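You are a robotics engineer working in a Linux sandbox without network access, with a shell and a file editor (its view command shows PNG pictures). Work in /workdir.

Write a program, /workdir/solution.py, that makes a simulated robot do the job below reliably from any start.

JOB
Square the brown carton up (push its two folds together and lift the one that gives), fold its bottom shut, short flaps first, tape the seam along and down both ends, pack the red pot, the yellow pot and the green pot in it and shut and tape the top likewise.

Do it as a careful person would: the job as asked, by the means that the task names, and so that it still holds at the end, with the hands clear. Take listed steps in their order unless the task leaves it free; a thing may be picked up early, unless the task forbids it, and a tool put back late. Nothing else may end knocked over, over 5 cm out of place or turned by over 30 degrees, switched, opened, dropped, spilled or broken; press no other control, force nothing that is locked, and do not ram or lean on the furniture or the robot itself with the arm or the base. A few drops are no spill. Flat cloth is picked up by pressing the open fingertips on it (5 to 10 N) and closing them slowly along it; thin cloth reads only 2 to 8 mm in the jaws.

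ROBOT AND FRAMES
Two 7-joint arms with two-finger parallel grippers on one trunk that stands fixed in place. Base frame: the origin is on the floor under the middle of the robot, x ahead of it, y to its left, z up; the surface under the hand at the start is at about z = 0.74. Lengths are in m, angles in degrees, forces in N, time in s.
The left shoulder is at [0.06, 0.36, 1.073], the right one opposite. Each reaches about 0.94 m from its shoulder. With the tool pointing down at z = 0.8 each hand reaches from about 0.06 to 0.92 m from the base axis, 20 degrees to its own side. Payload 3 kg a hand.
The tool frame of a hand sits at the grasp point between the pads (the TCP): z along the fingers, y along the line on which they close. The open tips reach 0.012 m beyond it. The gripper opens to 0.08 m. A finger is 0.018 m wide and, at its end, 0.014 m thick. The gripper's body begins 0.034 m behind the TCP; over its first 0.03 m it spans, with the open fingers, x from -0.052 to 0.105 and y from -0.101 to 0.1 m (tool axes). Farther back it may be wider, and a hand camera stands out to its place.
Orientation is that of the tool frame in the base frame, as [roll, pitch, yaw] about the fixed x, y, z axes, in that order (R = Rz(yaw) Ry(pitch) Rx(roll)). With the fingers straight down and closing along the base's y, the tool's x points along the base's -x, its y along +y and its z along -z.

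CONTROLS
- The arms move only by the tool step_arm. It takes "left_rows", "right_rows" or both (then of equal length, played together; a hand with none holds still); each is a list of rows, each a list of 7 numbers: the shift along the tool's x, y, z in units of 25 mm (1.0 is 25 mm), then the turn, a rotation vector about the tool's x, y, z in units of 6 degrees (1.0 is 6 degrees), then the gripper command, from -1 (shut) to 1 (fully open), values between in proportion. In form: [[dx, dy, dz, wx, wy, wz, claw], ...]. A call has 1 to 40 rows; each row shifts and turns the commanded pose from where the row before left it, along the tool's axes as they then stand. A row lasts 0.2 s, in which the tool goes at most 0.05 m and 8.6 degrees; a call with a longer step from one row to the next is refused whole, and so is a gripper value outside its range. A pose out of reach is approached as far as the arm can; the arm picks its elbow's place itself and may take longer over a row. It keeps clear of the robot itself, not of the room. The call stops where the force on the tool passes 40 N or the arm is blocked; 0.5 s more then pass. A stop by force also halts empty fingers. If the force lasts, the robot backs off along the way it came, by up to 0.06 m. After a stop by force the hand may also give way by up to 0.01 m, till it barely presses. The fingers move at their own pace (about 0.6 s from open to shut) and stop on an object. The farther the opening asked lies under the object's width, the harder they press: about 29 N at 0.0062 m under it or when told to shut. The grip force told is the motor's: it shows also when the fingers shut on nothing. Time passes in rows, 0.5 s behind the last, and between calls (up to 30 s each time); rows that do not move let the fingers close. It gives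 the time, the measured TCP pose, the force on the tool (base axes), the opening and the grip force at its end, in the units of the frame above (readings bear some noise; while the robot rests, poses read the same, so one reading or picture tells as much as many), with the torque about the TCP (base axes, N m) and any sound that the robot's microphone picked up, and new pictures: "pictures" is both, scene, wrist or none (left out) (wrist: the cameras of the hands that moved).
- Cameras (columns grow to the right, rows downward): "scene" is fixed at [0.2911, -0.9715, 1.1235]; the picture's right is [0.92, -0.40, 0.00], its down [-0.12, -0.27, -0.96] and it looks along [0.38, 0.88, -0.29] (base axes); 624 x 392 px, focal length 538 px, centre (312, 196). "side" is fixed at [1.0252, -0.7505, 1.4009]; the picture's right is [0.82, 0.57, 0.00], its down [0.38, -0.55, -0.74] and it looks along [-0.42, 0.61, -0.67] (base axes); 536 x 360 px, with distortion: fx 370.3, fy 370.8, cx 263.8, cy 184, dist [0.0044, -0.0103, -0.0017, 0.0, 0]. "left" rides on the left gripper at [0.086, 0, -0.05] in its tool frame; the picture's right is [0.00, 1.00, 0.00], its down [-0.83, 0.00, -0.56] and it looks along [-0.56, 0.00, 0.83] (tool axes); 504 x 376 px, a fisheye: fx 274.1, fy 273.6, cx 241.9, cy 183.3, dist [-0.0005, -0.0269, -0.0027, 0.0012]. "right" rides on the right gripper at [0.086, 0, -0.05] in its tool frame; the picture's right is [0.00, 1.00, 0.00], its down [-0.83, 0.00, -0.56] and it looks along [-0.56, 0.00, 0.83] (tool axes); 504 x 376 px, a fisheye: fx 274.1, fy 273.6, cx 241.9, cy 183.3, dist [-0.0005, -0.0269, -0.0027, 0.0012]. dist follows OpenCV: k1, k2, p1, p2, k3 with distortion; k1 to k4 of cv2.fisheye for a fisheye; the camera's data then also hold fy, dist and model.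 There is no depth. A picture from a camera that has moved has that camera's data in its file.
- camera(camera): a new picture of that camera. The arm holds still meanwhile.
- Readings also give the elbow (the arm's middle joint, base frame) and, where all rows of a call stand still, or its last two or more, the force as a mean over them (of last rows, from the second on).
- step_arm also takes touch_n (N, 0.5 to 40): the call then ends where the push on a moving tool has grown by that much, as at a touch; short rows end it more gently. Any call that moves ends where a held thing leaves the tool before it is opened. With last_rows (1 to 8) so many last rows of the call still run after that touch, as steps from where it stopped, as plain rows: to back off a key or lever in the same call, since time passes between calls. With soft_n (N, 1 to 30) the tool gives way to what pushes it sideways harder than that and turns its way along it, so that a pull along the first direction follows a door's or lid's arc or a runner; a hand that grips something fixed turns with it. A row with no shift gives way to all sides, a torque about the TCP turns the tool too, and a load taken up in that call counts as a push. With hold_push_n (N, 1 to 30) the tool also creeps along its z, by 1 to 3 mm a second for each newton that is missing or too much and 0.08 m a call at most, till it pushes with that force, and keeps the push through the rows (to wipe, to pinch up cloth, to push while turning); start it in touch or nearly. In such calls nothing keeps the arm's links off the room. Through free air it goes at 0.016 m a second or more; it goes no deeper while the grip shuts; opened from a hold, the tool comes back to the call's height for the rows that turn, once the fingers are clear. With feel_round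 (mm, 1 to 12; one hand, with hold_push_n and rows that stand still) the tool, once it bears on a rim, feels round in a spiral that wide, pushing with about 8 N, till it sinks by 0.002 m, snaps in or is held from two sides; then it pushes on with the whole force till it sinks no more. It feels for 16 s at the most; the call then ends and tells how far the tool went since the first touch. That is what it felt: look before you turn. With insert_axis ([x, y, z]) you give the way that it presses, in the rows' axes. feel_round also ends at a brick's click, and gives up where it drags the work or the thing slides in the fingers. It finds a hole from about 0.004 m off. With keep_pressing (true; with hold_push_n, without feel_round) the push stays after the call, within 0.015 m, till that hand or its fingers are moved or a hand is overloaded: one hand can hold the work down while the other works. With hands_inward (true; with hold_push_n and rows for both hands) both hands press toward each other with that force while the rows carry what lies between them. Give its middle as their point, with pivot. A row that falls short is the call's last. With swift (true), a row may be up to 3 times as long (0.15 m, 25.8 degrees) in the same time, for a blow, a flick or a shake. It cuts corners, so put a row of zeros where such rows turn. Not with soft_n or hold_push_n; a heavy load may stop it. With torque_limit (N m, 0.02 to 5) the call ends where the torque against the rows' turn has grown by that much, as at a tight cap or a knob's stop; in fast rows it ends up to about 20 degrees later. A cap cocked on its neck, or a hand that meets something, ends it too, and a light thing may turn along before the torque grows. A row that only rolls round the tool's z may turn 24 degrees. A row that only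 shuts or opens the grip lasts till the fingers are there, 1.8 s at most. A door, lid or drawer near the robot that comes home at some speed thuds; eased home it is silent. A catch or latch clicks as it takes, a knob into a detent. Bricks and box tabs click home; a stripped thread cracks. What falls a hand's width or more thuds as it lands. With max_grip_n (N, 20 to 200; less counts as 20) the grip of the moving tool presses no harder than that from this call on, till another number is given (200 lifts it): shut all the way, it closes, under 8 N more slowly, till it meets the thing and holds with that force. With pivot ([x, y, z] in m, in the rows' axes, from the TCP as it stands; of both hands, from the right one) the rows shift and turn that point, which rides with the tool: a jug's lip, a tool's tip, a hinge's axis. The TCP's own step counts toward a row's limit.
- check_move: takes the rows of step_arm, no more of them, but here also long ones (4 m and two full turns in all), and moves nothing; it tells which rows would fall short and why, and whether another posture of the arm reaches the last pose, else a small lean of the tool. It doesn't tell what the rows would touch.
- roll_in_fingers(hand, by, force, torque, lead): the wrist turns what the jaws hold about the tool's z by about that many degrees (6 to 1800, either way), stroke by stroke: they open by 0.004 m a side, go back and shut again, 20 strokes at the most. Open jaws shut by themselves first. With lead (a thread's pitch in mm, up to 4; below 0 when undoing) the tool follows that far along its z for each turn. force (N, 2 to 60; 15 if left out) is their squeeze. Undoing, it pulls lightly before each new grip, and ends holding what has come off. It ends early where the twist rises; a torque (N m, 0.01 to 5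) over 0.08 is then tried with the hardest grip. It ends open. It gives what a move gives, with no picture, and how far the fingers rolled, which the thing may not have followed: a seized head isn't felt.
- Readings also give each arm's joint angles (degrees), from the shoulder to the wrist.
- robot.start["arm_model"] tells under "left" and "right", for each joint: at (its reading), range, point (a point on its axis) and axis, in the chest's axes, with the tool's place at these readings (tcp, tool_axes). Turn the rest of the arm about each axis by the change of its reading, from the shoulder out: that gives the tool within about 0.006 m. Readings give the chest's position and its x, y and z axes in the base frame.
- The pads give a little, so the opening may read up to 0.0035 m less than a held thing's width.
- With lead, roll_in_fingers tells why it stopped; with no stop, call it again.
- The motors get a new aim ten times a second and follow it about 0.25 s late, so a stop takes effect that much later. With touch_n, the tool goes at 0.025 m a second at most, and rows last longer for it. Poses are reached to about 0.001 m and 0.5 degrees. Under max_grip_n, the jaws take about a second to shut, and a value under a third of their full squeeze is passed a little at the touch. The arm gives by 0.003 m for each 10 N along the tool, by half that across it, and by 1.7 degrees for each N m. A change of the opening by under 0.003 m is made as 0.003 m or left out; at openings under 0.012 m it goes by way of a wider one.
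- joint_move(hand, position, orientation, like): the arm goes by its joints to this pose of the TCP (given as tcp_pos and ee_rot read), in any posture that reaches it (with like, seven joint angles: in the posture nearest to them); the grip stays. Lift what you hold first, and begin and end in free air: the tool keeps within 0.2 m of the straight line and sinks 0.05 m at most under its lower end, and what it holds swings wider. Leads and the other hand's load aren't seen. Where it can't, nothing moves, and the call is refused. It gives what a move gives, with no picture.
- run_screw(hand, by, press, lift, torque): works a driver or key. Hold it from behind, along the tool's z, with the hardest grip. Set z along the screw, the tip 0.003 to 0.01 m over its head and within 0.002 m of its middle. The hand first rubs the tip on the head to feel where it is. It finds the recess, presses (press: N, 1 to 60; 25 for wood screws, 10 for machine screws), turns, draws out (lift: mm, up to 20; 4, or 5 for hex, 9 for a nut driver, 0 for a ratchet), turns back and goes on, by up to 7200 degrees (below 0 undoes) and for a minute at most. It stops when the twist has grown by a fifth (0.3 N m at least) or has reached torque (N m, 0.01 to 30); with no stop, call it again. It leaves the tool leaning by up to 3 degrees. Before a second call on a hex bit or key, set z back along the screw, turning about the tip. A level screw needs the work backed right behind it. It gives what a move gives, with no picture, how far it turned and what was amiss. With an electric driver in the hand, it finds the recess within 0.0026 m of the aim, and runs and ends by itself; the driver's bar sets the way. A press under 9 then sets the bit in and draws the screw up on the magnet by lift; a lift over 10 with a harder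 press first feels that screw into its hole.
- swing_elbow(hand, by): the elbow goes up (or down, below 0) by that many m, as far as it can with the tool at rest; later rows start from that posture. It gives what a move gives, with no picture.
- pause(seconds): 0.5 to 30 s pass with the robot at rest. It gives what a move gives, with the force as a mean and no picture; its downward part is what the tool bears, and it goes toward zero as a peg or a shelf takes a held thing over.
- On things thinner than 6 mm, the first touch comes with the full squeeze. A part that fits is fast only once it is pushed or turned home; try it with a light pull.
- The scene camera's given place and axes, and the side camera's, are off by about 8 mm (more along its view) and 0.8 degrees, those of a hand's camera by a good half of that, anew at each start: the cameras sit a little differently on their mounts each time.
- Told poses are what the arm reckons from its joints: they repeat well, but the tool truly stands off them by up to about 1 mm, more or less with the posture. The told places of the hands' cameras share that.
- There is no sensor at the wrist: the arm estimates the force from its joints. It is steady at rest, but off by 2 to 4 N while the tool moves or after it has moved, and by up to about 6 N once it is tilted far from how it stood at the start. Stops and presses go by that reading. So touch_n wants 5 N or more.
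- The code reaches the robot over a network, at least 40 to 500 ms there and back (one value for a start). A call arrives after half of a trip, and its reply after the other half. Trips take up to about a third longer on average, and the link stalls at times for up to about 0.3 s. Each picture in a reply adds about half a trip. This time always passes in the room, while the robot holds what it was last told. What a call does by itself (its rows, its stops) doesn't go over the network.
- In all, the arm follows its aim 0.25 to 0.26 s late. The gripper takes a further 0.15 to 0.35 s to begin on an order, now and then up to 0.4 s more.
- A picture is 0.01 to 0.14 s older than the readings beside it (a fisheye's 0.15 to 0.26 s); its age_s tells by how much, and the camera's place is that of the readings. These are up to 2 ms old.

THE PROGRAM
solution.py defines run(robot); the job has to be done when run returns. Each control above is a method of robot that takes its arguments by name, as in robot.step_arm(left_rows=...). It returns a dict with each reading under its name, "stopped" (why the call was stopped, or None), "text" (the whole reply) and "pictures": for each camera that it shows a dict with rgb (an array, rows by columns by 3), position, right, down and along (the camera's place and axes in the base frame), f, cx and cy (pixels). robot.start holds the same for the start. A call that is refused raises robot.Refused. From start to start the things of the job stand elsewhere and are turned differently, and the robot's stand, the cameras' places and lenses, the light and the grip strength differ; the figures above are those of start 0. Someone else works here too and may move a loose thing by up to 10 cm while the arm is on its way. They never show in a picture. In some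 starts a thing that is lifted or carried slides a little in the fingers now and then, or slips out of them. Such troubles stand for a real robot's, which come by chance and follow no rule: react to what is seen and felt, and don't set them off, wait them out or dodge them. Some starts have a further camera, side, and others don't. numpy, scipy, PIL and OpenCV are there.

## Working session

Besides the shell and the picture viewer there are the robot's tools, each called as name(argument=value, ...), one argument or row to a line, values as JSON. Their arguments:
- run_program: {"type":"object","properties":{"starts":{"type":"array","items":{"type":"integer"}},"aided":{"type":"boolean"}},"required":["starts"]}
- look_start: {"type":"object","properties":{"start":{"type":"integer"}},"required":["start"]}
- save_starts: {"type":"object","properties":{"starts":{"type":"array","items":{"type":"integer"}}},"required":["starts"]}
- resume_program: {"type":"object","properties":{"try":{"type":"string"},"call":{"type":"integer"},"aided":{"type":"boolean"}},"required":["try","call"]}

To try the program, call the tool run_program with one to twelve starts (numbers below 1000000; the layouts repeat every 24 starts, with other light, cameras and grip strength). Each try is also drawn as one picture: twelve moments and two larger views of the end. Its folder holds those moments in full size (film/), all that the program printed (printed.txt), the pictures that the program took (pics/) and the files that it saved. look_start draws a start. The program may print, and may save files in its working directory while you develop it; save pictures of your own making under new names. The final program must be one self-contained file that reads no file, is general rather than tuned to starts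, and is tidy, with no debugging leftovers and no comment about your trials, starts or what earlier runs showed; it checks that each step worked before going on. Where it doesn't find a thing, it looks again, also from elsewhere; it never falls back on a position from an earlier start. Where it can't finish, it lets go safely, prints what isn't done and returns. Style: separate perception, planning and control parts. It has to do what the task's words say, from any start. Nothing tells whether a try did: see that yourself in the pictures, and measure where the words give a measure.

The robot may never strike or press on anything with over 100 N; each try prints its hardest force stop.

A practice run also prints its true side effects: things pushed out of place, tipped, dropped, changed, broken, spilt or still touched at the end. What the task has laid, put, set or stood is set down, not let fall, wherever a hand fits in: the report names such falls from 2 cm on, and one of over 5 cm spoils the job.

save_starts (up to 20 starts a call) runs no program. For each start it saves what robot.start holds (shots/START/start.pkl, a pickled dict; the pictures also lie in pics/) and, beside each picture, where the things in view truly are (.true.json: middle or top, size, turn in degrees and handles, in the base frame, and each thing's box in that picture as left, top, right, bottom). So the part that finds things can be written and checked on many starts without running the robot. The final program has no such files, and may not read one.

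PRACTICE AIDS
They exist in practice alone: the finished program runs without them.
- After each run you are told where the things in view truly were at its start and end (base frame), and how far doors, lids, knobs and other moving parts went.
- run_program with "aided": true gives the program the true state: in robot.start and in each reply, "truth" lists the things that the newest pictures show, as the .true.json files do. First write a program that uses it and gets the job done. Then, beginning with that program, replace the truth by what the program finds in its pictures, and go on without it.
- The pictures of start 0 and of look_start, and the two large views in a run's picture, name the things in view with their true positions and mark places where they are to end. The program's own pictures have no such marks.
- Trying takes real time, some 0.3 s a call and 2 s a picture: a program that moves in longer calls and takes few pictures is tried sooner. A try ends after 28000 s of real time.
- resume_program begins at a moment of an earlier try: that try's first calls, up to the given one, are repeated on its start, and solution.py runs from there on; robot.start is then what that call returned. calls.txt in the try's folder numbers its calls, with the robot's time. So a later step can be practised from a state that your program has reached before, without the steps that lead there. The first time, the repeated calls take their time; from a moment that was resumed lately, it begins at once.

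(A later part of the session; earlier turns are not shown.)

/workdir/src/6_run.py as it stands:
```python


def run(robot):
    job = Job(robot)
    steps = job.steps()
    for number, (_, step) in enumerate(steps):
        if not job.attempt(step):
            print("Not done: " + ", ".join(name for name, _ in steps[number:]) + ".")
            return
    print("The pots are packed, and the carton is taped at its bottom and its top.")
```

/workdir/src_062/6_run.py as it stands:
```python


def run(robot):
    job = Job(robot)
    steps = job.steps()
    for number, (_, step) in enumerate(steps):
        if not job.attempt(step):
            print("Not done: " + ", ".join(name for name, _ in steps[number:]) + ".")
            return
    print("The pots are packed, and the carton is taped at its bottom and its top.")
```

```bash
cd /workdir; sed -n 80,450p src/3_planning.py
```

```text
def fixed_solids(room):
    """The walls with their door posts, and the leaflet."""
    solids = [Solid.block(vec(room.edge + 0.72, -2, 0), X, 4 * Y, 3 * Z)]
    for y, out in ((room.left, Y), (room.right, -Y)):
        solids += [Solid.block(vec(room.edge - 0.06, y, 0), X, out, 3 * Z),
                   Solid.block(vec(room.edge - 0.07, y, 0) - 0.025 * out, 0.07 * X, out, 3 * Z)]
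    if room.leaflet:
        ahead, left = room.leaflet.ahead, room.leaflet.left
        slope = 0.0965 * ahead + 0.265 * Z
        solids.append(Solid.block(room.leaflet.point(-0.006, -0.21), slope, 0.42 * left,
                                  0.3 * np.cross(left, unit(slope))))
    return solids


def loose_solids(scene):
    """The solids of the loose things, by name."""
    solids = {colour: pot_solids(pot) for colour, pot in scene.pots.items()}
    if scene.carton:
        solids["carton"] = scene.carton.solids()
    if scene.gun:
        solids["gun"] = lying_gun_solids(scene.gun)
    solids["table"] = [Solid.block(vec(scene.room.edge - 0.01, -2, TABLE), X, 4 * Y, -0.2 * Z)]
    return solids


def obstacles(scene, but=()):
    loose = [solid for name, solids in loose_solids(scene).items() if name not in but for solid in solids]
    return Obstacles(fixed_solids(scene.room) + loose)


class Arm:
    """An arm's kinematics, worked out for many postures at a time."""

    RADII = vec(0.07, 0.07, 0.065, 0.065, 0.06, 0.055, 0.035, 0.05, 0.05, 0.048)

    def __init__(self, start, hand):
        model = start["arm_model"][hand]
        chest, origin = np.array(start["chest axes"], float), np.array(start["chest position"], float)
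        self.zero = np.array(model["at"], float)
        self.low, self.high = np.array(model["range"], float).T
        self.pivots = np.array(model["point"]) @ chest + origin
        self.hinges = np.array([unit(axis) for axis in model["axis"]]) @ chest
        self.tcp = np.array(model["tcp"]) @ chest + origin
        self.tool = Rotation.from_matrix((np.array(model["tool_axes"]) @ chest).T).as_matrix()
        self.backward = -np.sign(self.hinges[6] @ self.tool[:, 2])     # the arms mirror each other
        self.crosses = np.array([np.cross(np.eye(3), axis) for axis in self.hinges])

    def chain(self, postures):
        """The tool's place and axes, and each joint's pivot and axis."""
        angles = np.radians(postures - self.zero)[..., None, None]
        turns = np.eye(3) + np.sin(angles) * self.crosses + (1 - np.cos(angles)) * (self.crosses @ self.crosses)
        axes, shift, pivots, hinges = np.eye(3), np.zeros(postures.shape[:-1] + (3,)), [], []
        for i in range(7):
            pivots.append(axes @ self.pivots[i] + shift)
            axes = axes @ turns[..., i, :, :]
            hinges.append(axes @ self.hinges[i])
            shift = pivots[-1] - axes @ self.pivots[i]
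        return axes @ self.tcp + shift, axes @ self.tool, np.stack(pivots, axis=-2), np.stack(hinges, axis=-2)

    def solve(self, postures, pose, rounds):
        """Moves the postures to the pose with the least joint motion, as the robot does.

        Gives them with what they miss the pose by and how freely they move there.
        """
        for k in range(rounds + 1):
            point, axes, pivots, hinges = self.chain(postures)
            miss = np.c_[pose.point - point, 0.3 * rotvec(pose.axes @ np.swapaxes(axes, 1, 2))]
            rates = np.concatenate([np.cross(hinges, point[:, None] - pivots), 0.3 * hinges], axis=2)
            square = np.swapaxes(rates, 1, 2) @ rates
            if k == rounds:
                return postures, np.linalg.norm(miss, axis=1), np.sqrt(np.abs(np.linalg.eigvalsh(square)[:, 0]))
            change = (rates @ np.linalg.solve(square + 1e-4 * np.eye(6), miss[..., None]))[..., 0]
            change *= np.minimum(1, 0.4 / (np.abs(change).max(axis=1, keepdims=True) + 1e-9))
            postures = np.clip(postures + np.degrees(change), self.low, self.high)

    def postures(self, pose, near):
        """A spread of postures that reach the pose, with the elbow up and the shoulder forward."""
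        seeds = np.random.default_rng(0).uniform((-50, -10, -70, 60, -150, 10, -190), (50, 50, 70, 150, 150, 130, 100), (150, 7))
        found, miss, _ = self.solve(np.vstack([near, seeds]), pose, 30)
        kept = []
        for posture in found[(miss < 5e-4) & (np.abs(found[:, 0]) < 115) & (np.abs(found[:, 2]) < 125)]:
            if all(np.abs(posture - other).max() > 7 for other in kept):
                kept.append(posture)
        return np.array(kept).reshape(-1, 7)

    def balls(self, postures):
        """Balls (x, y, z, radius) that stand for the links, without the hand."""
        _, _, pivots, hinges = self.chain(postures)
        shoulder, upper, elbow, wrist, flange = (pivots[..., i, :] for i in (1, 2, 3, 4, 6))
        bend, fork = hinges[..., 3, :], -hinges[..., 5, :]
        back, rear = self.backward * hinges[..., 4, :], self.backward * hinges[..., 6, :]
        centres = np.stack([(shoulder + upper) / 2, upper, elbow + 0.05 * bend, elbow - 0.05 * bend,
                            wrist + 0.3 * back, wrist + 0.21 * back, wrist + 0.11 * back + 0.075 * fork,
                            wrist + 0.07 * fork, wrist, flange + 0.125 * rear], axis=-2)
        return np.concatenate([centres, np.broadcast_to(self.RADII[:, None], centres.shape[:-1] + (1,))], axis=-1)

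    def all_balls(self, postures, load=()):
        return np.concatenate([self.balls(postures), hand_balls(*self.chain(postures)[:2], OPEN, load)], axis=-2)


class Planner:
    """Finds postures in which tool paths can be followed, and joint routes to them."""

    GAP = 0.04          # gaps, joint margins and mobilities from which on all is well
    MARGIN = 20.0
    MOBILITY = 0.06

    def __init__(self, start):
        self.arms = {hand: Arm(start, hand) for hand in HANDS}

    def hand_gap(self, path, around, load=()):
        return min(around.gap(hand_balls(pose.point, pose.axes, pose.opening, load)) for pose in path)

    def tracks(self, hand, path, now, around):
        """Each way to follow the path: its postures, and a score that is above 0 if it works."""
        arm = self.arms[hand]
        postures = arm.postures(path[0], now)
        if not len(postures):
            return np.zeros((0, len(path), 7)), np.zeros(0)
        track, score = [], np.ones(len(postures))
        for pose in path:
            postures, miss, mobility = arm.solve(postures, pose, 3)
            margin = np.minimum(postures - arm.low, arm.high - postures).min(axis=1)
            score = np.min([score, (margin - 2) / self.MARGIN, mobility / self.MOBILITY - 0.1, 1.2 - miss / 0.001], axis=0)
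            track.append(postures)
        track = np.stack(track, axis=1)
        return track, np.minimum(score, around.gap(arm.balls(track)).min(axis=1) / self.GAP)

    def postures(self, ways, now, scene, touched=(), load=(), apart_till=None):
        """The best postures to begin these ways in: (score, {hand: track of postures}).

        With `apart_till` the other arm stays where it is for only that many poses of the path.
        """
        starts = {hand: way[0] for hand, way in ways.items()}
        paths = subdivide(starts, ways, 0.04, 12)
        links = obstacles(scene, but=[name for name in touched if name in POTS or name == "gun"])
        untouched = obstacles(scene, but=[*touched, "table"])
        limit = min(self.hand_gap(path, untouched, load) for path in paths.values()) / (self.GAP / 4)
        choices = {}
        for hand in HANDS:
            if hand not in ways:
                choices[hand] = [(1.0, 0.0, now[hand][None], self.arms[hand].all_balls(now[hand][None]))]
                continue
            tracks, scores = self.tracks(hand, paths[hand], now[hand], links)
            costs = 0.001 * np.linalg.norm(tracks[:, 0] - now[hand], axis=1)
            choices[hand] = [(scores[i], costs[i], tracks[i], self.arms[hand].all_balls(tracks[i, :apart_till], load))
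                             for i in np.argsort(costs - scores)[:10]]
        best, best_worth = (-np.inf, {}), -np.inf
        for left, right in itertools.product(*choices.values()):
            arms_only = len(Arm.RADII)
            between = min(gap_between(left[3][:, :arms_only], right[3]).min(), gap_between(left[3], right[3][:, :arms_only]).min())
            score = min(left[0], right[0], between / self.GAP)
            worth = score + 0.2 * (left[0] + right[0]) - left[1] - right[1]
            if worth > best_worth:
                tracks = {hand: choice[2] for hand, choice in zip(HANDS, (left, right)) if hand in ways}
                best, best_worth = (min(score, limit), tracks), worth
        return best

    def choose(self, makers, colour, now, scene, least=0.0):
        """Of these makers of a manoeuvre on a pot, the first that is easy, else the best, or None."""
        best, around = None, obstacles(scene, but=[colour, "table"])
        for make in makers:
            ways = joined(make(scene.pots[colour]))
            if all(self.hand_gap(way, around) > 0.003 for way in ways.values()):
                score, _ = self.postures(ways, now, scene, [colour])
                if score > least:
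                    best, least = make, score
                if score > 0.4:
                    break
        return best

    def route(self, hand, now, goal, scene, load=()):
        """Postures that lead from the present one to the goal through free air, or None."""
        arm, around = self.arms[hand], obstacles(scene)
        other = next(self.arms[h].all_balls(now[h]) for h in HANDS if h != hand)

        def gaps(postures):
            balls = arm.all_balls(postures, load)
            return np.minimum(around.gap(balls), gap_between(balls, other))

        def free(first, last):
            share = np.linspace(0, 1, 21)[:, None]
            postures = first[:, None] + (last - first)[:, None] * share
            points = arm.chain(postures)[0]
            line = points[:, :1] + (points[:, -1:] - points[:, :1]) * share
            near_line = np.linalg.norm(points - line, axis=2).max(axis=1) < 0.17
            stays_up = points[..., 2].min(axis=1) > np.minimum(points[:, 0, 2], points[:, -1, 2]) - 0.04
            return near_line & stays_up & (gaps(postures).min(axis=1) > wanted)

        start = now[hand]
        wanted = min(0.035, gaps(start) - 0.004, gaps(goal) - 0.004)
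        if gap_between(arm.all_balls(goal, load), other) < 0:
            return None
        if free(start[None], goal[None])[0]:
            return [goal]
        random = np.random.default_rng(0)
        for count, spread in ((1, 12), (1, 25), (2, 15), (2, 28), (3, 15), (3, 28)):
            stops = np.linspace(start, goal, count + 2) + np.zeros((300, 1, 1))
            stops[:, 1:-1] += random.normal(0, spread, (300, 1, 7)) + random.normal(0, spread / 3, (300, count, 7))
            stops[:, 1:-1] = np.clip(stops[:, 1:-1], arm.low + 8, arm.high - 8)
            for k in range(count + 1):
                stops = stops[free(stops[:, k], stops[:, k + 1])] if len(stops) else stops
            if len(stops):
                return list(stops[np.linalg.norm(np.diff(stops, axis=1), axis=2).sum(axis=1).argmin(), 1:])
        return None


# ======================================================================================
# Planning: places
# ======================================================================================

SEAM_YAW = -21.0        # gives each arm one end and one side of the box


def gun_side(scene):
    """The y of the gun's leftmost point."""
    return max(solid.corners[:, 1].max() for solid in lying_gun_solids(scene.gun))


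def before_leaflet(room, right, left):
    """The least x of the leaflet's foot between these two y."""
    if room.leaflet is None:
        return room.edge + 0.7
    sides = np.clip([right, left], room.leaflet.y - 0.21, room.leaflet.y + 0.21) - room.leaflet.y
    return room.leaflet.x - (math.tan(math.radians(room.leaflet.yaw)) * sides).max()


def work_place(scene):
    """Where the box is to stand: in good reach of both arms, and clear of wall, gun and leaflet."""
    room = scene.room
    y = max(min(-0.06, room.left - 0.44), gun_side(scene) + 0.31)
    return Box(max(min(0.62, before_leaflet(room, y - 0.15, y) - 0.22), room.edge + 0.09), y, SEAM_YAW)


def opening_place(scene, place):
    """Where the flat carton is to lie, with room for the right hand between its fold and the gun."""
    gun = Obstacles(lying_gun_solids(scene.gun))
    for y in place.y - 0.06 + np.arange(0, 0.2, 0.01):
        x = min(0.63, before_leaflet(scene.room, y - 0.26, y + 0.22) - 0.165)
        flat = Tube(max(x, scene.room.edge + 0.09), y, -90.0)
        balls = np.vstack([hand_balls(*pose) for pose in joined(square_up(flat))["right"]])
        if gun.gap(balls) > 0.02 and y - 0.26 > gun_side(scene) + 0.03:
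            break
    return flat


class WorkSpace:
    """The room that the hands and the carton will need, which the pots have to leave."""

    def __init__(self, flat, place):
        tube, shut = replace(flat, skew=75), replace(place, long_flaps=(90, 90))
        wrist = [(0, 0, -0.215, 0.056)]
        balls = []
        for manoeuvre in (square_up(flat), stand_up(tube, place), turn_over(shut)):
            ways = joined(manoeuvre)
            for path in subdivide({hand: way[0] for hand, way in ways.items()}, ways, 0.03, 15).values():
                balls += [hand_balls(*pose, wrist) for pose in path]
        self.balls = np.vstack(balls)
        self.cartons = Obstacles(flat.solids() + replace(flat, skew=140).solids())
        self.place = place

    def allows(self, pot, margin=0.0):
        if (pot.point() - self.place.point()) @ self.place.left < 0.235 + margin:
            return False
        body = Solid.cylinder(pot.point(), POT_RADIUS + margin, POT_HEIGHT, sides=8)
        return (Obstacles([body]).gap(self.balls) > 0.008
                and self.cartons.gap(np.r_[pot.point(z=TABLE + 0.02), POT_RADIUS + margin][None]) > 0.025)


def parkings(scene, space):
    """The pots that are in the way, each with a free spot to take it to; the best pairs first."""
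    def spaced(spot, others):
        return all(apart(spot.point(), other.point()) > 0.087 for other in others)

    room, pots = scene.room, scene.pots
    settled = [colour for colour, pot in pots.items() if space.allows(pot) and pot.y < room.left - 0.075
               and all(apart(pot.point(), other.point()) > 0.075 for other in pots.values() if other is not pot)]
    if len(settled) == len(pots):
        return
    grid = [Thing(x, y) for x in np.arange(max(room.edge + 0.045, 0.47), 0.89, 0.015)
            for y in np.arange(room.left - 0.085, space.place.y + 0.12, -0.015)[::-1]]
    grid = [spot for spot in grid if space.allows(spot, margin=0.004)]
    for count, from_wall in itertools.product(range(len(settled), -1, -1), (0.17, 0.14, 0.11, 0.08)):
        for staying in itertools.combinations(settled, count):
            spots = []
            for spot in grid:
                if spot.y < room.left - from_wall and spaced(spot, spots + [pots[colour] for colour in staying]):
                    spots.append(spot)
            if len(spots) >= len(pots) - count:
                pairs = [(colour, spot) for colour in pots if colour not in staying for spot in spots[:len(pots) - count + 1]
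                         if spaced(spot, [pot for name, pot in pots.items() if name != colour])
                         and apart(spot.point(), pots[colour].point()) > 0.01]
                yield from sorted(pairs, key=lambda pair: apart(pair[1].point(), pots[pair[0]].point()))
    raise Failure("there is no free place to put the pots aside")


def spots_by_box(scene, colour):
    """Free spots at the box's left for that pot, the handiest first."""
    room, box = scene.room, scene.carton
    spots = [box.point(ahead, left) for ahead in np.arange(-0.2, 0.21, 0.05) for left in (0.25, 0.29, 0.33)]
    return [Thing(*spot[:2]) for spot in sorted(spots, key=lambda spot: apart(spot, box.point(-0.03, 0.27)))
            if spot[0] > room.edge + 0.045 and spot[1] < room.left - 0.085
            and all(apart(spot, pot.point()) > 0.087 for name, pot in scene.pots.items() if name != colour)]


# ======================================================================================
# Planning: tool paths. A manoeuvre is {phase: {hand: [poses]}}, in the order of its phases.
# ======================================================================================

def joined(manoeuvre, phases=None):
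    """Each hand's poses over the phases; a hand that rests in one keeps its pose."""
    phases = [manoeuvre[name] for name in phases or manoeuvre]
    ways = {hand: [] for hand in HANDS if any(hand in phase for phase in phases)}
    for phase in phases:
        length = len(next(iter(phase.values())))
        for hand, way in ways.items():
            way += phase.get(hand) or (way[-1:] or next(p[hand] for p in phases if hand in p)[:1]) * length
    return ways


def mirrored(pose_of, steps, left=1):
    """The same steps for both hands, each on its own side (1 or -1)."""
    return {hand: [pose_of(side, *step) for step in steps] for hand, side in zip(HANDS, (left, -left))}


def camera_pose(target, azimuth, tilt, distance, opening=OPEN):
    """The tool pose that looks at the target from that side, `tilt` off the vertical."""
    back = heading(azimuth) * sind(tilt) + Z * cosd(tilt)
    axes = leaning(heading(azimuth), tilt - 30)
    return Pose(target + distance * back - axes @ vec(0.086, 0, -0.05), axes, opening)


def overview(forward=0.0):
    """Poses from which the two hand cameras see the whole table."""
    return {"left": [Pose(vec(0.42 + forward, 0.14, 1.16), DOWN, OPEN)],
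            "right": [Pose(vec(0.42 + forward, -0.38, 1.16), DOWN, OPEN)]}


def views_of(target, azimuth, tilt, distance):
    """Camera poses for that view, then for ones less and less like it."""
    for aside, steeper in itertools.product((0, 15, -15, 30, -30, 50, -50), (0, 10)):
        yield camera_pose(target, azimuth + aside, tilt - steeper, distance)


def end_views(box):
    """For each hand, poses from which it sees an end of the box."""
    return {hand: views_of(box.point(side * LENGTH / 2, z=box.rim - 0.03), box.yaw + azimuth, 50, 0.3)
            for hand, side, azimuth in (("left", -1, 150), ("right", 1, -45))}


def stand_off(place):
    """Where the hands wait, with the work place in view of both."""
    middle = place.point(z=TABLE + 0.1)
    return {"left": [camera_pose(middle, 125, 36, 0.44)], "right": [camera_pose(middle, -125, 36, 0.44)]}


def make_room(place):
    """Where the right hand waits while the left one leans over the box."""
    return {"right": [shifted(stand_off(place)["right"][0], -0.15 * Y)]}


def drag(flat, goal):
    """Flat fingertips on the carton's middle slide it over the table."""
    def press(tube, height):
        return tips_at(tube.point(0.09, z=TABLE + 0.0119 + height), leaning(-tube.left, 0), OPEN)

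    phases = {"over": [press(flat, 0.11)], "near": [press(flat, 0.01)], "press": [press(flat, -0.002)],
              "slide": [press(goal, -0.002)], "off": [press(goal, 0.11)]}
    return {name: {"right": way} for name, way in phases.items()}
```

```bash
cd /workdir; cat src/4_control.py src/5_job.py src/6_run.py | head -420
```

```text
# ======================================================================================
# Control
# ======================================================================================

class Body:
    """Sends poses to the robot. Its rows act on the commanded pose, so that is kept here."""

    def __init__(self, robot):
        self.robot = robot
        self.readings = dict(robot.start)
        self.sounds = ""                # all that was heard since this was last emptied
        self.aim = {hand: self.pose(hand, self.opening(hand)) for hand in HANDS}

    def pose(self, hand, opening):
        axes = Rotation.from_euler("xyz", self.readings[hand + "_ee_rot"], degrees=True).as_matrix()
        return Pose(vec(*self.readings[hand + "_tcp_pos"]), axes, opening)

    def opening(self, hand):
        return self.readings[hand + "_opening"]

    def postures(self):
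        return {hand: vec(*self.readings[hand + "_joint angles"]) for hand in HANDS}

    def lag(self, hand, offset=np.zeros(3)):
        """By how much a point that rides with the tool is held back from its aim."""
        aim, real = self.aim[hand], self.pose(hand, 0)
        return aim.point - real.point + (aim.axes - real.axes) @ offset

    def call(self, name, **arguments):
        try:
            reply = getattr(self.robot, name)(**arguments)
        except self.robot.Refused as refusal:
            raise Refusal(f"the robot refused a move: {refusal}") from None
        self.readings.update(reply)
        self.sounds += str(reply.get("heard", ""))
        trouble = reply.get("stopped") or next((key for key in reply if "out of reach" in key), None)
        if trouble:
            self.aim = {hand: self.pose(hand, self.aim[hand].opening) for hand in HANDS}
            raise (Touch if "as much as was asked" in trouble else Failure)(f"a move was cut short: {trouble}")
        return reply

    def row(self, start, goal):
        shift = start.axes.T @ (goal.point - start.point) / 0.025
        twist = np.degrees(rotvec(start.axes.T @ goal.axes)) / 6
        return [*map(float, shift), *map(float, twist), float(np.clip(goal.opening / 0.04 - 1, -1, 1))]

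    def move(self, ways, step=0.03, turn_step=8.0, rest=1, **options):
        """Follows the ways by so many metres and degrees a row, then rests for some rows."""
        paths = subdivide(self.aim, ways, step, turn_step)
        paths = {hand: [self.aim[hand], *path, *path[-1:] * rest] for hand, path in paths.items()}
        for first in range(0, len(next(iter(paths.values()))) - 1, 40):
            parts = {hand: path[first:first + 41] for hand, path in paths.items()}
            self.aim.update({hand: part[-1] for hand, part in parts.items()})
            self.call("step_arm", **{hand + "_rows": [self.row(*pair) for pair in zip(part, part[1:])]
                                     for hand, part in parts.items()}, **options)

    def creep(self, ways):
        """Follows ways that should be free; a touch ends the move."""
        self.move(ways, 0.01, touch_n=10)

    def settle(self, ways):
        """Lowers what is held along the ways, or till it touches down."""
        with contextlib.suppress(Touch):
            self.move(ways, 0.004, touch_n=7)

    def grip(self, hand, opening):
        self.move({hand: [shifted(self.aim[hand], 0, opening)]}, rest=4)

    def swing(self, hand, pose, posture):
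        """Goes to the pose by the joints; the grip stays."""
        before, self.aim[hand] = self.aim[hand], pose
        try:
            self.call("joint_move", hand=hand, position=pose.point.tolist(), orientation=euler(pose.axes), like=posture.tolist())
        except Refusal:
            self.aim[hand] = before
            raise

    def picture(self, hand):
        return self.call("camera", camera=hand)["pictures"][hand]


# ======================================================================================
# The job
# ======================================================================================

class Job:
    """The steps of the job. Each looks first, acts, and raises Failure unless it worked."""

    def __init__(self, robot):
        self.body = Body(robot)
        self.planner = Planner(robot.start)
        self.mounts = {hand: np.zeros(6) for hand in HANDS}
        self.scene = self.place = None
        self.former = None              # the carton before a change that has not been checked yet
        self.gun_home = None            # where the gun belongs, while it is not there
        self.held = {}                  # for each hand, the name of what it holds
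        self.pot_grip = None            # the pose in which the held pot was taken
        self.packed = []

    # ---- getting about ----

    def enter(self, ways, touched=(), load=(), apart_till=None):
        """Brings the hands to the first poses of the ways, in postures that can follow them."""
        score, tracks = self.planner.postures(ways, self.body.postures(), self.scene, touched, load, apart_till)
        if score < -0.1:
            raise Failure("the arms cannot reach it")
        waiting = list(ways)
        while waiting:
            routes = ((hand, self.planner.route(hand, self.body.postures(), tracks[hand][0], self.scene, load))
                      for hand in waiting)
            hand, route = next(((hand, route) for hand, route in routes if route), (None, None))
            if not route:
                raise Failure("the arms find no free way")
            for posture in route[:-1]:
                self.swing(hand, posture)
            self.swing(hand, route[-1], ways[hand][0])
            waiting.remove(hand)
        self.body.move({hand: way[:1] for hand, way in ways.items()})

    def swing(self, hand, posture, pose=None, halvings=3):
        """Goes to the posture. A way that the robot refuses is taken in parts, and at last by rows."""
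        pose = Pose(*(pose or self.planner.arms[hand].chain(posture))[:2], self.body.aim[hand].opening)
        try:
            self.body.swing(hand, pose, posture)
        except Refusal:
            if halvings:
                self.swing(hand, (self.body.postures()[hand] + posture) / 2, None, halvings - 1)
                self.swing(hand, posture, pose, halvings - 1)
            else:
                self.body.creep({hand: [pose]})

    def stand_off(self, *hands):
        ways = {hand: way for hand, way in stand_off(self.place).items() if hand in (hands or HANDS)
                and np.linalg.norm(way[0].point - self.body.aim[hand].point) > 0.001}
        if ways:
            self.enter(ways)

    # ---- looking ----

    def view(self, hand):
        return View(self.body.picture(hand), self.mounts[hand])

    def view_from(self, hand, poses):
        """A view from the first of the poses that the hand gets to easily, if there is one."""
        for pose in poses:
            if self.planner.postures({hand: [pose]}, self.body.postures(), self.scene)[0] > 0.5:
                self.enter({hand: [pose]})
                return [self.view(hand)]
        return []

    def search_views(self, near):
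        """More and more views of the table: from the hands' waiting places, from afar, from close by."""
        self.stand_off()
        views = [self.view(hand) for hand in HANDS]
        yield views
        self.enter(overview(0.05))
        views = views + [self.view(hand) for hand in HANDS]
        yield views
        for hand, azimuth in (("left", 100), ("right", -100), ("left", 180)):
            self.stand_off()
            views = views + self.view_from(hand, views_of(near.point(), azimuth, 25, 0.4))
            yield views

    def look_for(self, what, find, near):
        for views in self.search_views(near):
            found = find(views)
            if found:
                return found
        raise Failure(f"the {what} is not to be seen")

    def expect(self, carton):
        self.former, self.scene.carton = self.scene.carton, carton

    def see_carton(self, *others):
        """Finds the carton as it is expected, as it was before, or in one of the other shapes."""
        guesses = [guess for guess in (self.scene.carton, *others, self.former) if guess]
        self.scene.carton = self.look_for("carton", lambda views: find_carton(views, guesses, self.scene.room), guesses[0])
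        self.former = None
        return self.scene.carton

    def see_pot(self, colour):
        self.scene.pots[colour] = self.look_for(
            colour + " pot", lambda views: find_pot(views, colour, self.scene), self.scene.pots.get(colour, self.place))

    def see_gun(self):
        self.scene.gun = self.look_for("tape gun", lambda views: find_gun(views, self.scene.room), self.gun_home or self.place)

    def see_tape(self):
        """Whether tape runs along the seam and down both ends."""
        box = self.see_carton()
        views = [self.view(hand) for hand in HANDS]
        if not seam_is_taped(views, box):
            return False
        for hand, poses in end_views(box).items():
            views += self.view_from(hand, poses)
            self.stand_off(hand)
        return all(end_is_taped(views, box, side) for side in (1, -1))

    def check_carton(self):
        views = [self.view(hand) for hand in HANDS if hand not in self.held]
        if overlap(views, self.scene.carton.solids(), ["card", "orange"], self.scene.room) < 0.85:
            raise Failure("the carton has moved")

    # ---- taking hold and letting go ----

    def approach_carton(self, make):
        """Brings the hands through a manoeuvre's first two phases, which end close by the carton."""
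        plan = make(self.scene.carton)
        self.enter(joined(plan), ["carton"])
        self.check_carton()
        self.body.creep(list(plan.values())[1])
        self.check_carton()
        return plan

    def holds(self, hand):
        """Whether the fingers still stand as far apart as what they took is wide."""
        least, most = (0.018, 0.03) if self.held.get(hand) == "gun" else (0.047, 0.059)
        return hand in self.held and least < self.body.opening(hand) < most

    def check_held(self, hand):
        if not self.holds(hand):
            raise Failure("the hand has lost what it held")

    def take(self, hand, name, plan):
        self.body.grip(hand, 0)
        self.held[hand] = name
        self.check_held(hand)
        view = self.view(hand)
        self.body.move(plan["lift"], 0.025)
        self.check_held(hand)
        return view

    def set_down(self, hand, plan):
        self.view(hand)
        self.body.move(plan["lower"], 0.015)
        self.check_held(hand)
        self.body.settle(plan["set"])
        self.body.grip(hand, plan["off"][hand][0].opening)
        del self.held[hand]
        self.body.move(plan["off"], 0.02)

    def take_pot(self, colour, make):
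        """Looks at the pot from right above it, then grips and lifts it. Gives the hand and the plan."""
        ways = joined(make(self.scene.pots[colour]))
        hand, = ways
        self.enter(ways, [colour])
        pot = find_pot([self.view(hand)], colour, self.scene)
        if pot is None or apart(pot.point(), self.scene.pots[colour].point()) > 0.006:
            raise Failure(f"the {colour} pot has moved")
        plan = make(pot)
        self.body.creep(plan["grip"])
        if overlap([self.view(hand)], pot_solids(pot), [colour], self.scene.room) < 0.6:
            raise Failure(f"the {colour} pot has moved")
        self.pot_grip = self.body.aim[hand]
        del self.scene.pots[colour]
        self.take(hand, colour, plan)
        return hand, plan

    def move_pot(self, colour, make, spot):
        hand, plan = self.take_pot(colour, make)
        self.body.move(plan["carry"], 0.025)
        self.set_down(hand, plan)
        self.scene.pots[colour] = spot

    def take_gun(self):
        """Looks at the gun from right above it, then grips and lifts it. Gives its handle's look."""
        for _ in range(3):
            self.enter(joined(handle_gun(self.scene.gun), ["over", "grip", "lift"]), ["gun"])
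            expected, gun = self.scene.gun, find_gun([self.view("right")], self.scene.room)
            self.scene.gun = gun
            if gun is None or apart(gun.point(), expected.point()) < 0.01 and abs(wrap(gun.yaw - expected.yaw)) < 5:
                break
        else:
            raise Failure("the tape gun does not lie still")
        if gun is None:
            raise Failure("the tape gun has moved")
        plan = handle_gun(gun)
        self.body.creep(plan["grip"])
        if overlap([self.view("right")], lying_gun_solids(gun)[:1], ["red"], self.scene.room) < 0.7:
            raise Failure("the tape gun has moved")
        self.gun_home, self.scene.gun = self.gun_home or gun, None
        width = handle_width(self.take("right", "gun", plan))
        self.check_gun_straight(width)
        return width

    def check_gun_straight(self, width):
        self.check_held("right")
        if abs(handle_width(self.view("right")) - width) > 0.12 * width:
            raise Failure("the tape gun has slid in the fingers")

    def put_gun_back(self):
        plan = handle_gun(self.gun_home)
        self.enter(joined(plan, ["lift", "lower", "set", "off"]), load=GUN_BALLS)
        self.set_down("right", plan)
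        self.scene.gun, self.gun_home = self.gun_home, None

    def put_pot_back(self, hand):
        grip = self.pot_grip
        plan = put_pot(at_height(grip.point, TABLE), grip.axes, grip.point[2] - TABLE, 0.085, hand)
        self.enter(joined(plan), load=POT_BALLS)
        self.set_down(hand, plan)

    # ---- recovering ----

    def back_off(self, hand):
        """Takes a hand up and away from what it may touch."""
        pose, holding = self.body.aim[hand], hand in self.held
        if obstacles(self.scene).gap(hand_balls(*pose, GUN_BALLS if holding else ())) > 0.05:
            return
        if not holding:
            pose = shifted(pose, 0, max(pose.opening, min(self.body.opening(hand) + 0.02, OPEN)))
            self.body.grip(hand, pose.opening)
        level = pose.axes[2, 2] > -0.5 and not holding
        back = shifted(pose, -0.045 * pose.axes[:, 2] * level + 0.01 * Z)
        self.body.move({hand: [back, shifted(back, np.clip(1.03 - back.point[2], 0.04, 0.2) * Z)]}, 0.015)

    def let_go(self):
        """Takes the hands clear and puts back what they hold."""
        self.held = {hand: name for hand, name in self.held.items() if self.holds(hand)}
        for hand in HANDS:
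            with contextlib.suppress(Failure):
                self.back_off(hand)
        for hand, name in list(self.held.items()):
            if name == "gun":
                self.put_gun_back()
            else:
                self.put_pot_back(hand)

    def look_round(self):
        """Finds the loose things anew."""
        self.see_carton()
        if not self.scene.gun:
            self.see_gun()
        for colour in POTS:
            if colour not in self.packed:
                self.see_pot(colour)

    def attempt(self, step, tries=5):
        """Does a step; after a failure it lets go, looks round and tries again."""
        for number in range(tries + 1):
            try:
                if number and self.scene:
                    self.let_go()
                if number == tries:
                    break
                if number and self.place:
                    self.look_round()
                step()
                return True
            except Failure as failure:
                print(f"{failure}.".capitalize())
        return False

    # ---- the steps ----

    def survey(self):
        """Finds the room and the things, and learns the cameras' mounts from views all round."""
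        views = []
        for forward in (0.0, 0.08, -0.08):
            self.body.move(overview(forward), 0.04)
            views += [self.view(hand) for hand in HANDS]
            room = find_room(views)
            self.scene = Scene(room, find_carton(views, [Tube(room.edge + 0.2, (room.left + room.right) / 2 + 0.1, -90)],
                                                 room, 0.28, 60, 0.75), find_gun(views, room))
            if self.scene.carton and self.scene.gun:
                break
        else:
            raise Failure("the flat carton or the tape gun is not to be seen")
        self.place = work_place(self.scene)
        for hand, side, ahead in (("left", 1, -0.15), ("right", -1, 0.28)):
            target = self.scene.carton.point(ahead)
            target[0] = min(target[0], 0.7)
            toward = yaw_of(self.planner.arms[hand].pivots[0] - target)
            for aside, tilt, distance in ((-75, 30, 0.38), (75, 34, 0.34), (0, 22, 0.3)):
                views += self.view_from(hand, views_of(target, toward + side * aside, tilt, distance))
            self.stand_off(hand)
        self.scene, _ = calibrate(views, self.scene, list(self.mounts.values()))
        self.scene.room = find_room(views)
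        self.scene.pots = {colour: pot for colour in POTS if (pot := find_pot(views, colour, self.scene))}
        self.scene, agreement = calibrate(views, self.scene, list(self.mounts.values()))
        if agreement < 0.88:
            raise Failure("the pictures do not agree with each other")
        self.place = work_place(self.scene)

    def clear_pots(self):
        """Puts aside the pots that stand where the carton is to be worked on."""
        space = WorkSpace(opening_place(self.scene, self.place), self.place)
        for _ in range(8):
            for colour in POTS:
                self.see_pot(colour)
            if not next(parkings(self.scene, space), None):
                return
            for colour, spot in itertools.islice(parkings(self.scene, space), 8):
                if make := self.planner.choose(parking_moves(self.scene, colour, spot), colour, self.body.postures(), self.scene):
                    self.move_pot(colour, make, spot)
                    break
            else:
                raise Failure("the pots cannot be put aside")
        raise Failure("the pots stay in the way")

    def place_flat(self):
        """Slides the flat carton to where both hands have room at its folds."""
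        for _ in range(5):
            flat, goal = self.see_carton(), opening_place(self.scene, self.place)
            if apart(flat.point(), goal.point()) < 0.012 and abs(flat.yaw - goal.yaw) < 4:
                return
            plan = self.approach_carton(lambda carton: drag(carton, goal))
            self.body.move(plan["press"], 0.004)
            self.body.move(plan["slide"], 0.01, 3)
            self.body.move(plan["off"])
            self.expect(goal)
        raise Failure("the flat carton does not slide into place")

    def square_up(self):
        plan = self.approach_carton(square_up)
        self.body.move(plan["lift"], 0.005)
        self.body.move(plan["ease"], 0.012, rest=0)
        self.body.move(plan["straddle"])
```

```bash
cd /workdir; cat src/4_control.py src/5_job.py src/6_run.py | sed -n 421,700p; cat dev/harness.py; cat build.sh
```

```text
        self.body.move(plan["raise"], 0.008, 3)
        self.body.move(plan["release"], 0.005, rest=0)
        self.body.move(plan["aside"], rest=0)
        self.body.move(plan["bend"], 0.008, 3)
        self.body.move(plan["back"], 0.008, rest=0)
        self.body.move(plan["off"])
        self.expect(replace(self.scene.carton, skew=75))
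        if self.see_carton(replace(self.scene.carton, skew=40)).skew < 62:
            raise Failure("the carton did not open")

    def stand_up(self):
        if isinstance(self.scene.carton, Tube):
            self.stand_off("left")
            plan = self.approach_carton(lambda tube: stand_up(tube, self.place))
            self.body.grip("right", 0)
            self.expect(replace(self.place, skew=self.scene.carton.skew))
            self.body.move(plan["swing"], 0.03, 6, rest=0)
            self.body.move(plan["set"], 0.008)
            self.body.grip("right", 0.03)
            self.body.move(plan["off"])
        if isinstance(self.see_carton(), Tube):
            raise Failure("the carton does not stand")

    def fold_short_flaps(self):
        plan = self.approach_carton(fold_short_flaps)
        self.body.move(plan["fold"], 0.007)
        self.body.move(plan["bend"], 0.007)
        self.body.move(plan["off"], 0.015)
        self.expect(replace(self.scene.carton, skew=88, short_flaps=(92, 92)))
        if min(self.see_carton().short_flaps) < 70:
            raise Failure("a short flap sprang back")

    def fold_long_flaps(self):
        plan = self.approach_carton(fold_long_flaps)
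        self.body.move(plan["fold"], 0.008, 4)
        self.body.move(plan["off"], 0.02)
        self.expect(replace(self.scene.carton, skew=90, long_flaps=(45, 45)))
        if min(self.see_carton().long_flaps) < 30:
            raise Failure("a long flap sprang back")

    def feel(self, way_for, inward, wanted, out=0.0):
        """Presses the roller on a face till it is held back by `wanted`. Gives how far out the face lay.

        The arm gives way to that push, and so does a weak grip, which the gun then prises open.
        """
        opening = self.body.opening("right")
        for _ in range(9):
            self.body.move(way_for(out), 0.004)
            prised = max(0, self.body.opening("right") - opening - 0.00022)
            excess = self.body.lag("right", ROLLER_IN_HAND) @ inward + 8 * prised - wanted
            if abs(excess) < 0.0013 + 4 * prised:
                return out
            out += np.clip(1.2 * excess, -0.0035, 0.0035)
        raise Failure("the roller does not meet the carton")

    def stick_tape(self, box):
        """Presses the tape's end on the far wall, and dabs it on if it is not heard to unroll."""
        self.body.sounds = ""
        far = self.feel(lambda out: lay_tape(box, out)["far"], -box.ahead, 0.0068)
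        plan = lay_tape(box, far)
        for pace in (0.02, 0.04, 0.04):
            if "rip" not in self.body.sounds:
                self.body.move(plan["back"], 0.01)
                self.body.move(plan["dab"], pace)
                self.body.move(plan["far"])
        if "rip" not in self.body.sounds:
            raise Failure("the tape does not stick")
        return far

    def cut_tape(self, poses):
        """Tilts the gun onto its blade till the tape is heard to part."""
        self.body.sounds = ""
        for pose in poses:
            if "snap" not in self.body.sounds:
                self.body.move({"right": [pose]}, 0.004, 3)

    def lay_tape(self):
        """The left hand holds the flaps, then the box, while the right one draws the gun over it."""
        hold = self.approach_carton(hold_flaps)
        self.body.move(hold["press"], 0.004)
        self.expect(replace(self.scene.carton, long_flaps=(90, 90)))
        box = self.scene.carton
        handle = self.take_gun()
        self.enter(joined(lay_tape(box)), ["carton"], GUN_BALLS, apart_till=14)
        self.check_gun_straight(handle)
        self.body.move(lay_tape(box)["ready"], 0.02)
        far = self.stick_tape(box)
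        self.body.move(lay_tape(box, far)["rise"], 0.005, rest=0)
        top = self.feel(lambda out: lay_tape(box, far, out)["top"], -Z, 0.006)
        plan = lay_tape(box, far, top)
        self.body.move(plan["begin"], 0.005)
        self.body.move(hold["off"], rest=0)
        self.body.move(plan["seam"], 0.015)
        hold = hold_box(box)
        self.enter(joined(hold), ["carton"])
        self.body.move(hold["near"], rest=0)
        self.body.move(hold["press"], 0.005)
        self.body.move(plan["round"], 0.005, 6)
        near = self.feel(lambda out: lay_tape(box, far, top, out)["near"], box.ahead, 0.005, 0.005)
        plan = lay_tape(box, far, top, near)
        self.body.move(plan["down"], 0.005)
        self.cut_tape(plan["cut"]["right"])
        self.body.move(plan["off"], 0.012)
        self.body.move(hold["off"])
        self.put_gun_back()

    def tape(self):
        if not self.see_tape():
            self.lay_tape()
            if not self.see_tape():
                raise Failure("the tape does not run along the seam and down both ends")
        if self.gun_home:
            self.take_gun()
            self.put_gun_back()

    def turn_over(self):
        plan = self.approach_carton(turn_over)
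        self.body.move(plan["clamp"], 0.005)
        self.body.move(plan["lift"], 0.015)
        self.body.move(plan["turn"], 0.015, 6)
        self.body.move(plan["set"], 0.01)
        self.body.move(plan["off"], 0.015)
        box = self.scene.carton
        self.scene.carton = Box(box.x, box.y, box.yaw, closed_below=True)
        self.see_carton()

    def spread_long_flaps(self):
        plan = self.approach_carton(spread_long_flaps)
        self.body.move(plan["bend"], 0.01)
        self.body.move(plan["off"], 0.02)
        self.expect(replace(self.scene.carton, long_flaps=(-53, -53)))
        if max(self.see_carton().long_flaps) > -42:
            raise Failure("a long flap does not stay open")

    def fetching_move(self, colour, scene, least):
        return self.planner.choose(fetching_moves(scene.carton, len(self.packed)), colour, self.body.postures(), scene, least)

    def bring_to_box(self, colour):
        """Moves a pot to a spot from which it can be taken the way the box needs."""
        for spot in spots_by_box(self.scene, colour)[:10]:
            if self.fetching_move(colour, replace(self.scene, pots={**self.scene.pots, colour: spot}), 0.25):
                if make := self.planner.choose(parking_moves(self.scene, colour, spot), colour, self.body.postures(), self.scene):
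                    return self.move_pot(colour, make, spot)
        raise Failure(f"the {colour} pot cannot be reached")

    def pack(self, colour):
        for _ in range(3):
            self.see_pot(colour)
            if make := self.fetching_move(colour, self.scene, 0.12):
                break
            self.bring_to_box(colour)
        else:
            raise Failure(f"the {colour} pot cannot be reached")
        self.enter(make_room(self.place))
        hand, _ = self.take_pot(colour, make)
        plan = packing_move(self.scene.carton, len(self.packed))
        self.enter(joined(plan), ["carton"], POT_BALLS)
        self.check_held(hand)
        self.set_down(hand, plan)
        if not pot_in_box([self.view(hand)], colour, self.scene.carton):
            raise Failure(f"the {colour} pot is not in the box")
        self.packed.append(colour)

    def steps(self):
        def shutting(end):
            return [(f"fold the short {end} flaps", self.fold_short_flaps),
                    (f"fold the long {end} flaps", self.fold_long_flaps), (f"tape the {end}", self.tape)]
        return [("find the things", self.survey), ("put the pots aside", self.clear_pots),
                ("lay the carton ready", self.place_flat), ("square the carton up", self.square_up),
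                ("stand it on end", self.stand_up), *shutting("bottom"), ("turn it over", self.turn_over),
                ("open its top", self.spread_long_flaps),
                *[(f"pack the {colour} pot", functools.partial(self.pack, colour)) for colour in POTS],
                *shutting("top")]


def run(robot):
    job = Job(robot)
    steps = job.steps()
    for number, (_, step) in enumerate(steps):
        if not job.attempt(step):
            print("Not done: " + ", ".join(name for name, _ in steps[number:]) + ".")
            return
    print("The pots are packed, and the carton is taped at its bottom and its top.")


# ---------------- DEV HARNESS ----------------
import sys, pickle, glob, time, traceback, os
np.set_printoptions(precision=4, suppress=True, linewidth=200)
LOG = []
def log(*a):
    with open('log.txt', 'a') as f: print(*a, file=f)
def fmt(t):
    if t is None: return 'None'
    return type(t).__name__[0] + '(' + ' '.join(('%.4f' if k in 'xy' else '%.1f') % v if np.isscalar(v) else '/'.join('%.0f' % a for a in v) for k, v in vars(t).items()) + ')'
TRUTH = {}; COUNT = [0]; JOB = []
_call = Body.call
def call(self, name, **a):
    COUNT[0] += 1
    try: r = _call(self, name, **a)
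    except Failure as f:
        if isinstance(f, Refusal): COUNT[0] -= 0
        log('  #%d FAIL %s %s' % (COUNT[0], name, str(f)[:130]), *(['REFUSED', a['hand'], {h: q.round().tolist() for h, q in self.postures().items()}, np.round(a['like']).tolist(), np.round(a['position'], 3).tolist()] if name == 'joint_move' else [])); raise
    for t in r.get('truth') or []:
        o = TRUTH.get(t['name']); TRUTH[t['name']] = t
        if name == 'camera' and JOB and ('pot' in t['name'] or 'gun' in t['name']):
            j = JOB[0]; hand = next((h for h, n in j.held.items() if t['name'] == ('red tape gun' if n == 'gun' else n + ' pot')), None)
            if hand:
                P = self.pose(hand, 0); open('log.txt', 'a').write(' INHAND %s %s tilt %s' % (t['name'][:6], ((vec(*t['centre']) - P.point) @ P.axes * 1000).round(), t.get('tilt')))
            elif o and apart(o['centre'], t['centre']) > 0.004: open('log.txt', 'a').write(' MOVED %s %s->%s tilt %s' % (t['name'][:6], o['centre'], t['centre'], t.get('tilt')))
    if name != 'camera':
        hs = [h for h in HANDS if h + '_rows' in a or a.get('hand') == h]
        import inspect
        fr = next((f for f in inspect.stack()[1:] if f.frame.f_locals.get('self').__class__ is Job), None)
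        src = (fr.code_context[0].strip().replace('self.body.', '')[:44] if fr else '')
        if name == 'joint_move' and np.abs(self.postures()[hs[0]] - a['like']).max() < 10 or 'way[:1]' in src: return r
        log(' #%d %.0fs %s' % (COUNT[0], r['clock'], src.replace('move(plan', '').replace('move(', '')), *['%s lag%s F%s o%.1f' % (h[0], ' '.join('%.1f' % v for v in self.lag(h) * 1000).join('[]'), ' '.join('%.0f' % v for v in r[h + '_wrist_force']).join('[]'), self.opening(h) * 1000) for h in hs],
            ('roller%s' % (self.lag('right', ROLLER_IN_HAND) * 1000).round(1)) if JOB and JOB[0].held.get('right') == 'gun' else '', r.get('heard', ''), 'G%.0f' % r[hs[0] + '_finger_force'] if 'grip(' in src else '', *(['q', self.postures()[hs[0]].round(), 'dq%.0f' % np.abs(self.postures()[hs[0]] - a['like']).max()] if name == 'joint_move' else []))
    else: open('log.txt', 'a').write(' #%d cam %s' % (COUNT[0], a['camera'][0]))
    return r
Body.call = call
def truth_text():
    T = TRUTH; c = T.get('brown carton'); o = ''
    if c: o += ' front %s yaw %s tilt %s' % (c['centre'], c['yaw'], c['tilt'])
    for end in ('top', 'bottom'):
        k = ['brown carton %s %s flap' % (w, end) for w in ('front', 'back')]
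        if all(x in T for x in k):
            m = (vec(*T[k[0]]['pivot']) + vec(*T[k[1]]['pivot'])) / 2
            if m[2] > 0.83: o += ' M %s' % m
    return o + ' ' + ' '.join(sorted(''.join(w[0] for w in n.split()[2:4]) + '=%.0f' % t['now'] for n, t in T.items() if 'now' in t and abs(t['now']) > 2 and 'left wall' not in n and 'back wall' not in n))
def spy(name, show):
    f = globals()[name]
    def g(*a, **k):
        r = f(*a, **k); log('    ' + name, show(r, *a)); return r
    globals()[name] = g
spy('find_carton', lambda r, *a: fmt(r) + ' |' + truth_text())
spy('find_pot', lambda r, v, c, *a: c + ' ' + fmt(r) + ' | %s' % TRUTH.get(c + ' pot', {}).get('centre'))
spy('find_gun', lambda r, *a: fmt(r) + ' | %s %s' % (TRUTH.get('red tape gun', {}).get('handles'), TRUTH.get('red tape gun', {}).get('yaw')))
_ov = overlap
def overlap(*a):
    r = _ov(*a); open('log.txt', 'a').write(' ov%.2f' % r); return r
spy('calibrate', lambda r, *a: '%.3f %s' % (r[1], [(m * 1000).round(1) for m in a[2]]))
_enter = Job.enter
def enter(self, ways, touched=(), load=(), apart_till=None):
    s, tr = self.planner.postures(ways, self.body.postures(), self.scene, touched, load, apart_till)
    if s < 0.3: log('    low score %.2f' % s, why(self.planner, ways, tr, self.scene, touched, load, self.body.postures()) if tr else '')
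    return _enter(self, ways, touched, load, apart_till)
Job.enter = enter
_view = Job.view
def view(self, hand):
    pic = self.body.picture(hand); v = View(pic, self.mounts[hand])
    pickle.dump((hand, {k: x for k, x in pic.items() if k != 'rgb'}, self.mounts[hand].copy(), pack(self), dict(TRUTH), self.body.pose(hand, 0)._asdict()), open('view%03d.pkl' % COUNT[0], 'wb'))
    return v
Job.view = view
def flat_(o):
    if isinstance(o, (Thing, Room, Scene)): return ('@', type(o).__name__, {k: flat_(v) for k, v in vars(o).items()})
    if isinstance(o, Pose): return ('@', 'Pose', o._asdict())
    if isinstance(o, dict): return {k: flat_(v) for k, v in o.items()}
    if isinstance(o, tuple): return tuple(flat_(v) for v in o)
    return o
def unflat(o):
    if isinstance(o, tuple) and len(o) == 3 and isinstance(o[0], str) and o[0] == '@': return globals()[o[1]](**{k: unflat(v) for k, v in o[2].items()})
    if isinstance(o, dict): return {k: unflat(v) for k, v in o.items()}
    if isinstance(o, tuple): return tuple(unflat(v) for v in o)
    return o
def pack(job): return flat_({**{k: v for k, v in vars(job).items() if k not in ('body', 'planner')}, 'aim': job.body.aim})
_print = print
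def print(*a, **k):
    if not k and sys.exc_info()[1] is not None and isinstance(sys.exc_info()[1], Failure): log('!! TROUBLE', str(sys.exc_info()[1])[:150]); a = [str(a[0])[:90]]
    _print(*a, **k)
spy('handle_width', lambda r, *a: r)
spy('taped', lambda r, *a: '%.2f' % r)
spy('pot_in_box', lambda r, v, c, box: '%s %s' % (r, [(k, ((vec(*TRUTH[k + ' pot']['centre']) - box.point()) @ turn(Z, box.yaw) * 1000).round(), TRUTH[k + ' pot'].get('tilt')) for k in JOB[0].packed + [c]]))
def run(robot):
    first = 0
    if robot.start['clock'] > 0:
        for f in sorted(glob.glob('/workdir/runs/*/state*.pkl'), reverse=True):
            k, n, clock, pos, st, start = pickle.load(open(f, 'rb'))
            if -1 < robot.start['clock'] - clock < 12 and np.abs(pos - np.r_[robot.start['left_tcp_pos'], robot.start['right_tcp_pos']]).max() < 0.0006: break
        else: raise SystemExit('no state')
        robot.start.update({k: v for k, v in start.items() if k not in robot.start})
        job = Job(robot); st = unflat(st); job.body.aim = st.pop('aim'); st.pop('carried', 0); vars(job).update(st); first = k; COUNT[0] = n
    else: job = Job(robot)
    JOB.append(job); start = {k: robot.start[k] for k in ('arm_model', 'chest axes', 'chest position')}
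    if 'experiment' in globals() and not experiment(job): return
    for k, (name, step) in enumerate(job.steps()):
        if k < first: continue
        if k > LAST: break
        r = job.body.readings
        pickle.dump((k, COUNT[0], r['clock'], np.r_[r['left_tcp_pos'], r['right_tcp_pos']], pack(job), start), open('state%02d.pkl' % k, 'wb'))
        log('== %d %s call %d' % (k, name, COUNT[0]))
        try:
            if not job.attempt(step): log('FAILED', k, name); print('FAILED', k, name); return
        except Exception:
            log(traceback.format_exc()); print(traceback.format_exc()[-150:]); return
    log('== done'); print('done', COUNT[0], 'calls')
#!/bin/bash
# ./build.sh dev [LAST]  -> harness build ; ./build.sh exp FILE -> harness + experiment(job) ; ./build.sh -> final
cd /workdir
if [ "$1" = dev ]; then (cat src/[1-5]_*.py dev/why.py dev/harness.py; echo "LAST = ${2:-99}") > solution.py
elif [ "$1" = exp ]; then (cat src/[1-5]_*.py dev/why.py dev/harness.py $2; echo "LAST = ${3:-99}") > solution.py
else cat src/[1-6]_*.py > solution.py; fi
python3 -m py_compile solution.py && wc -l solution.py
```

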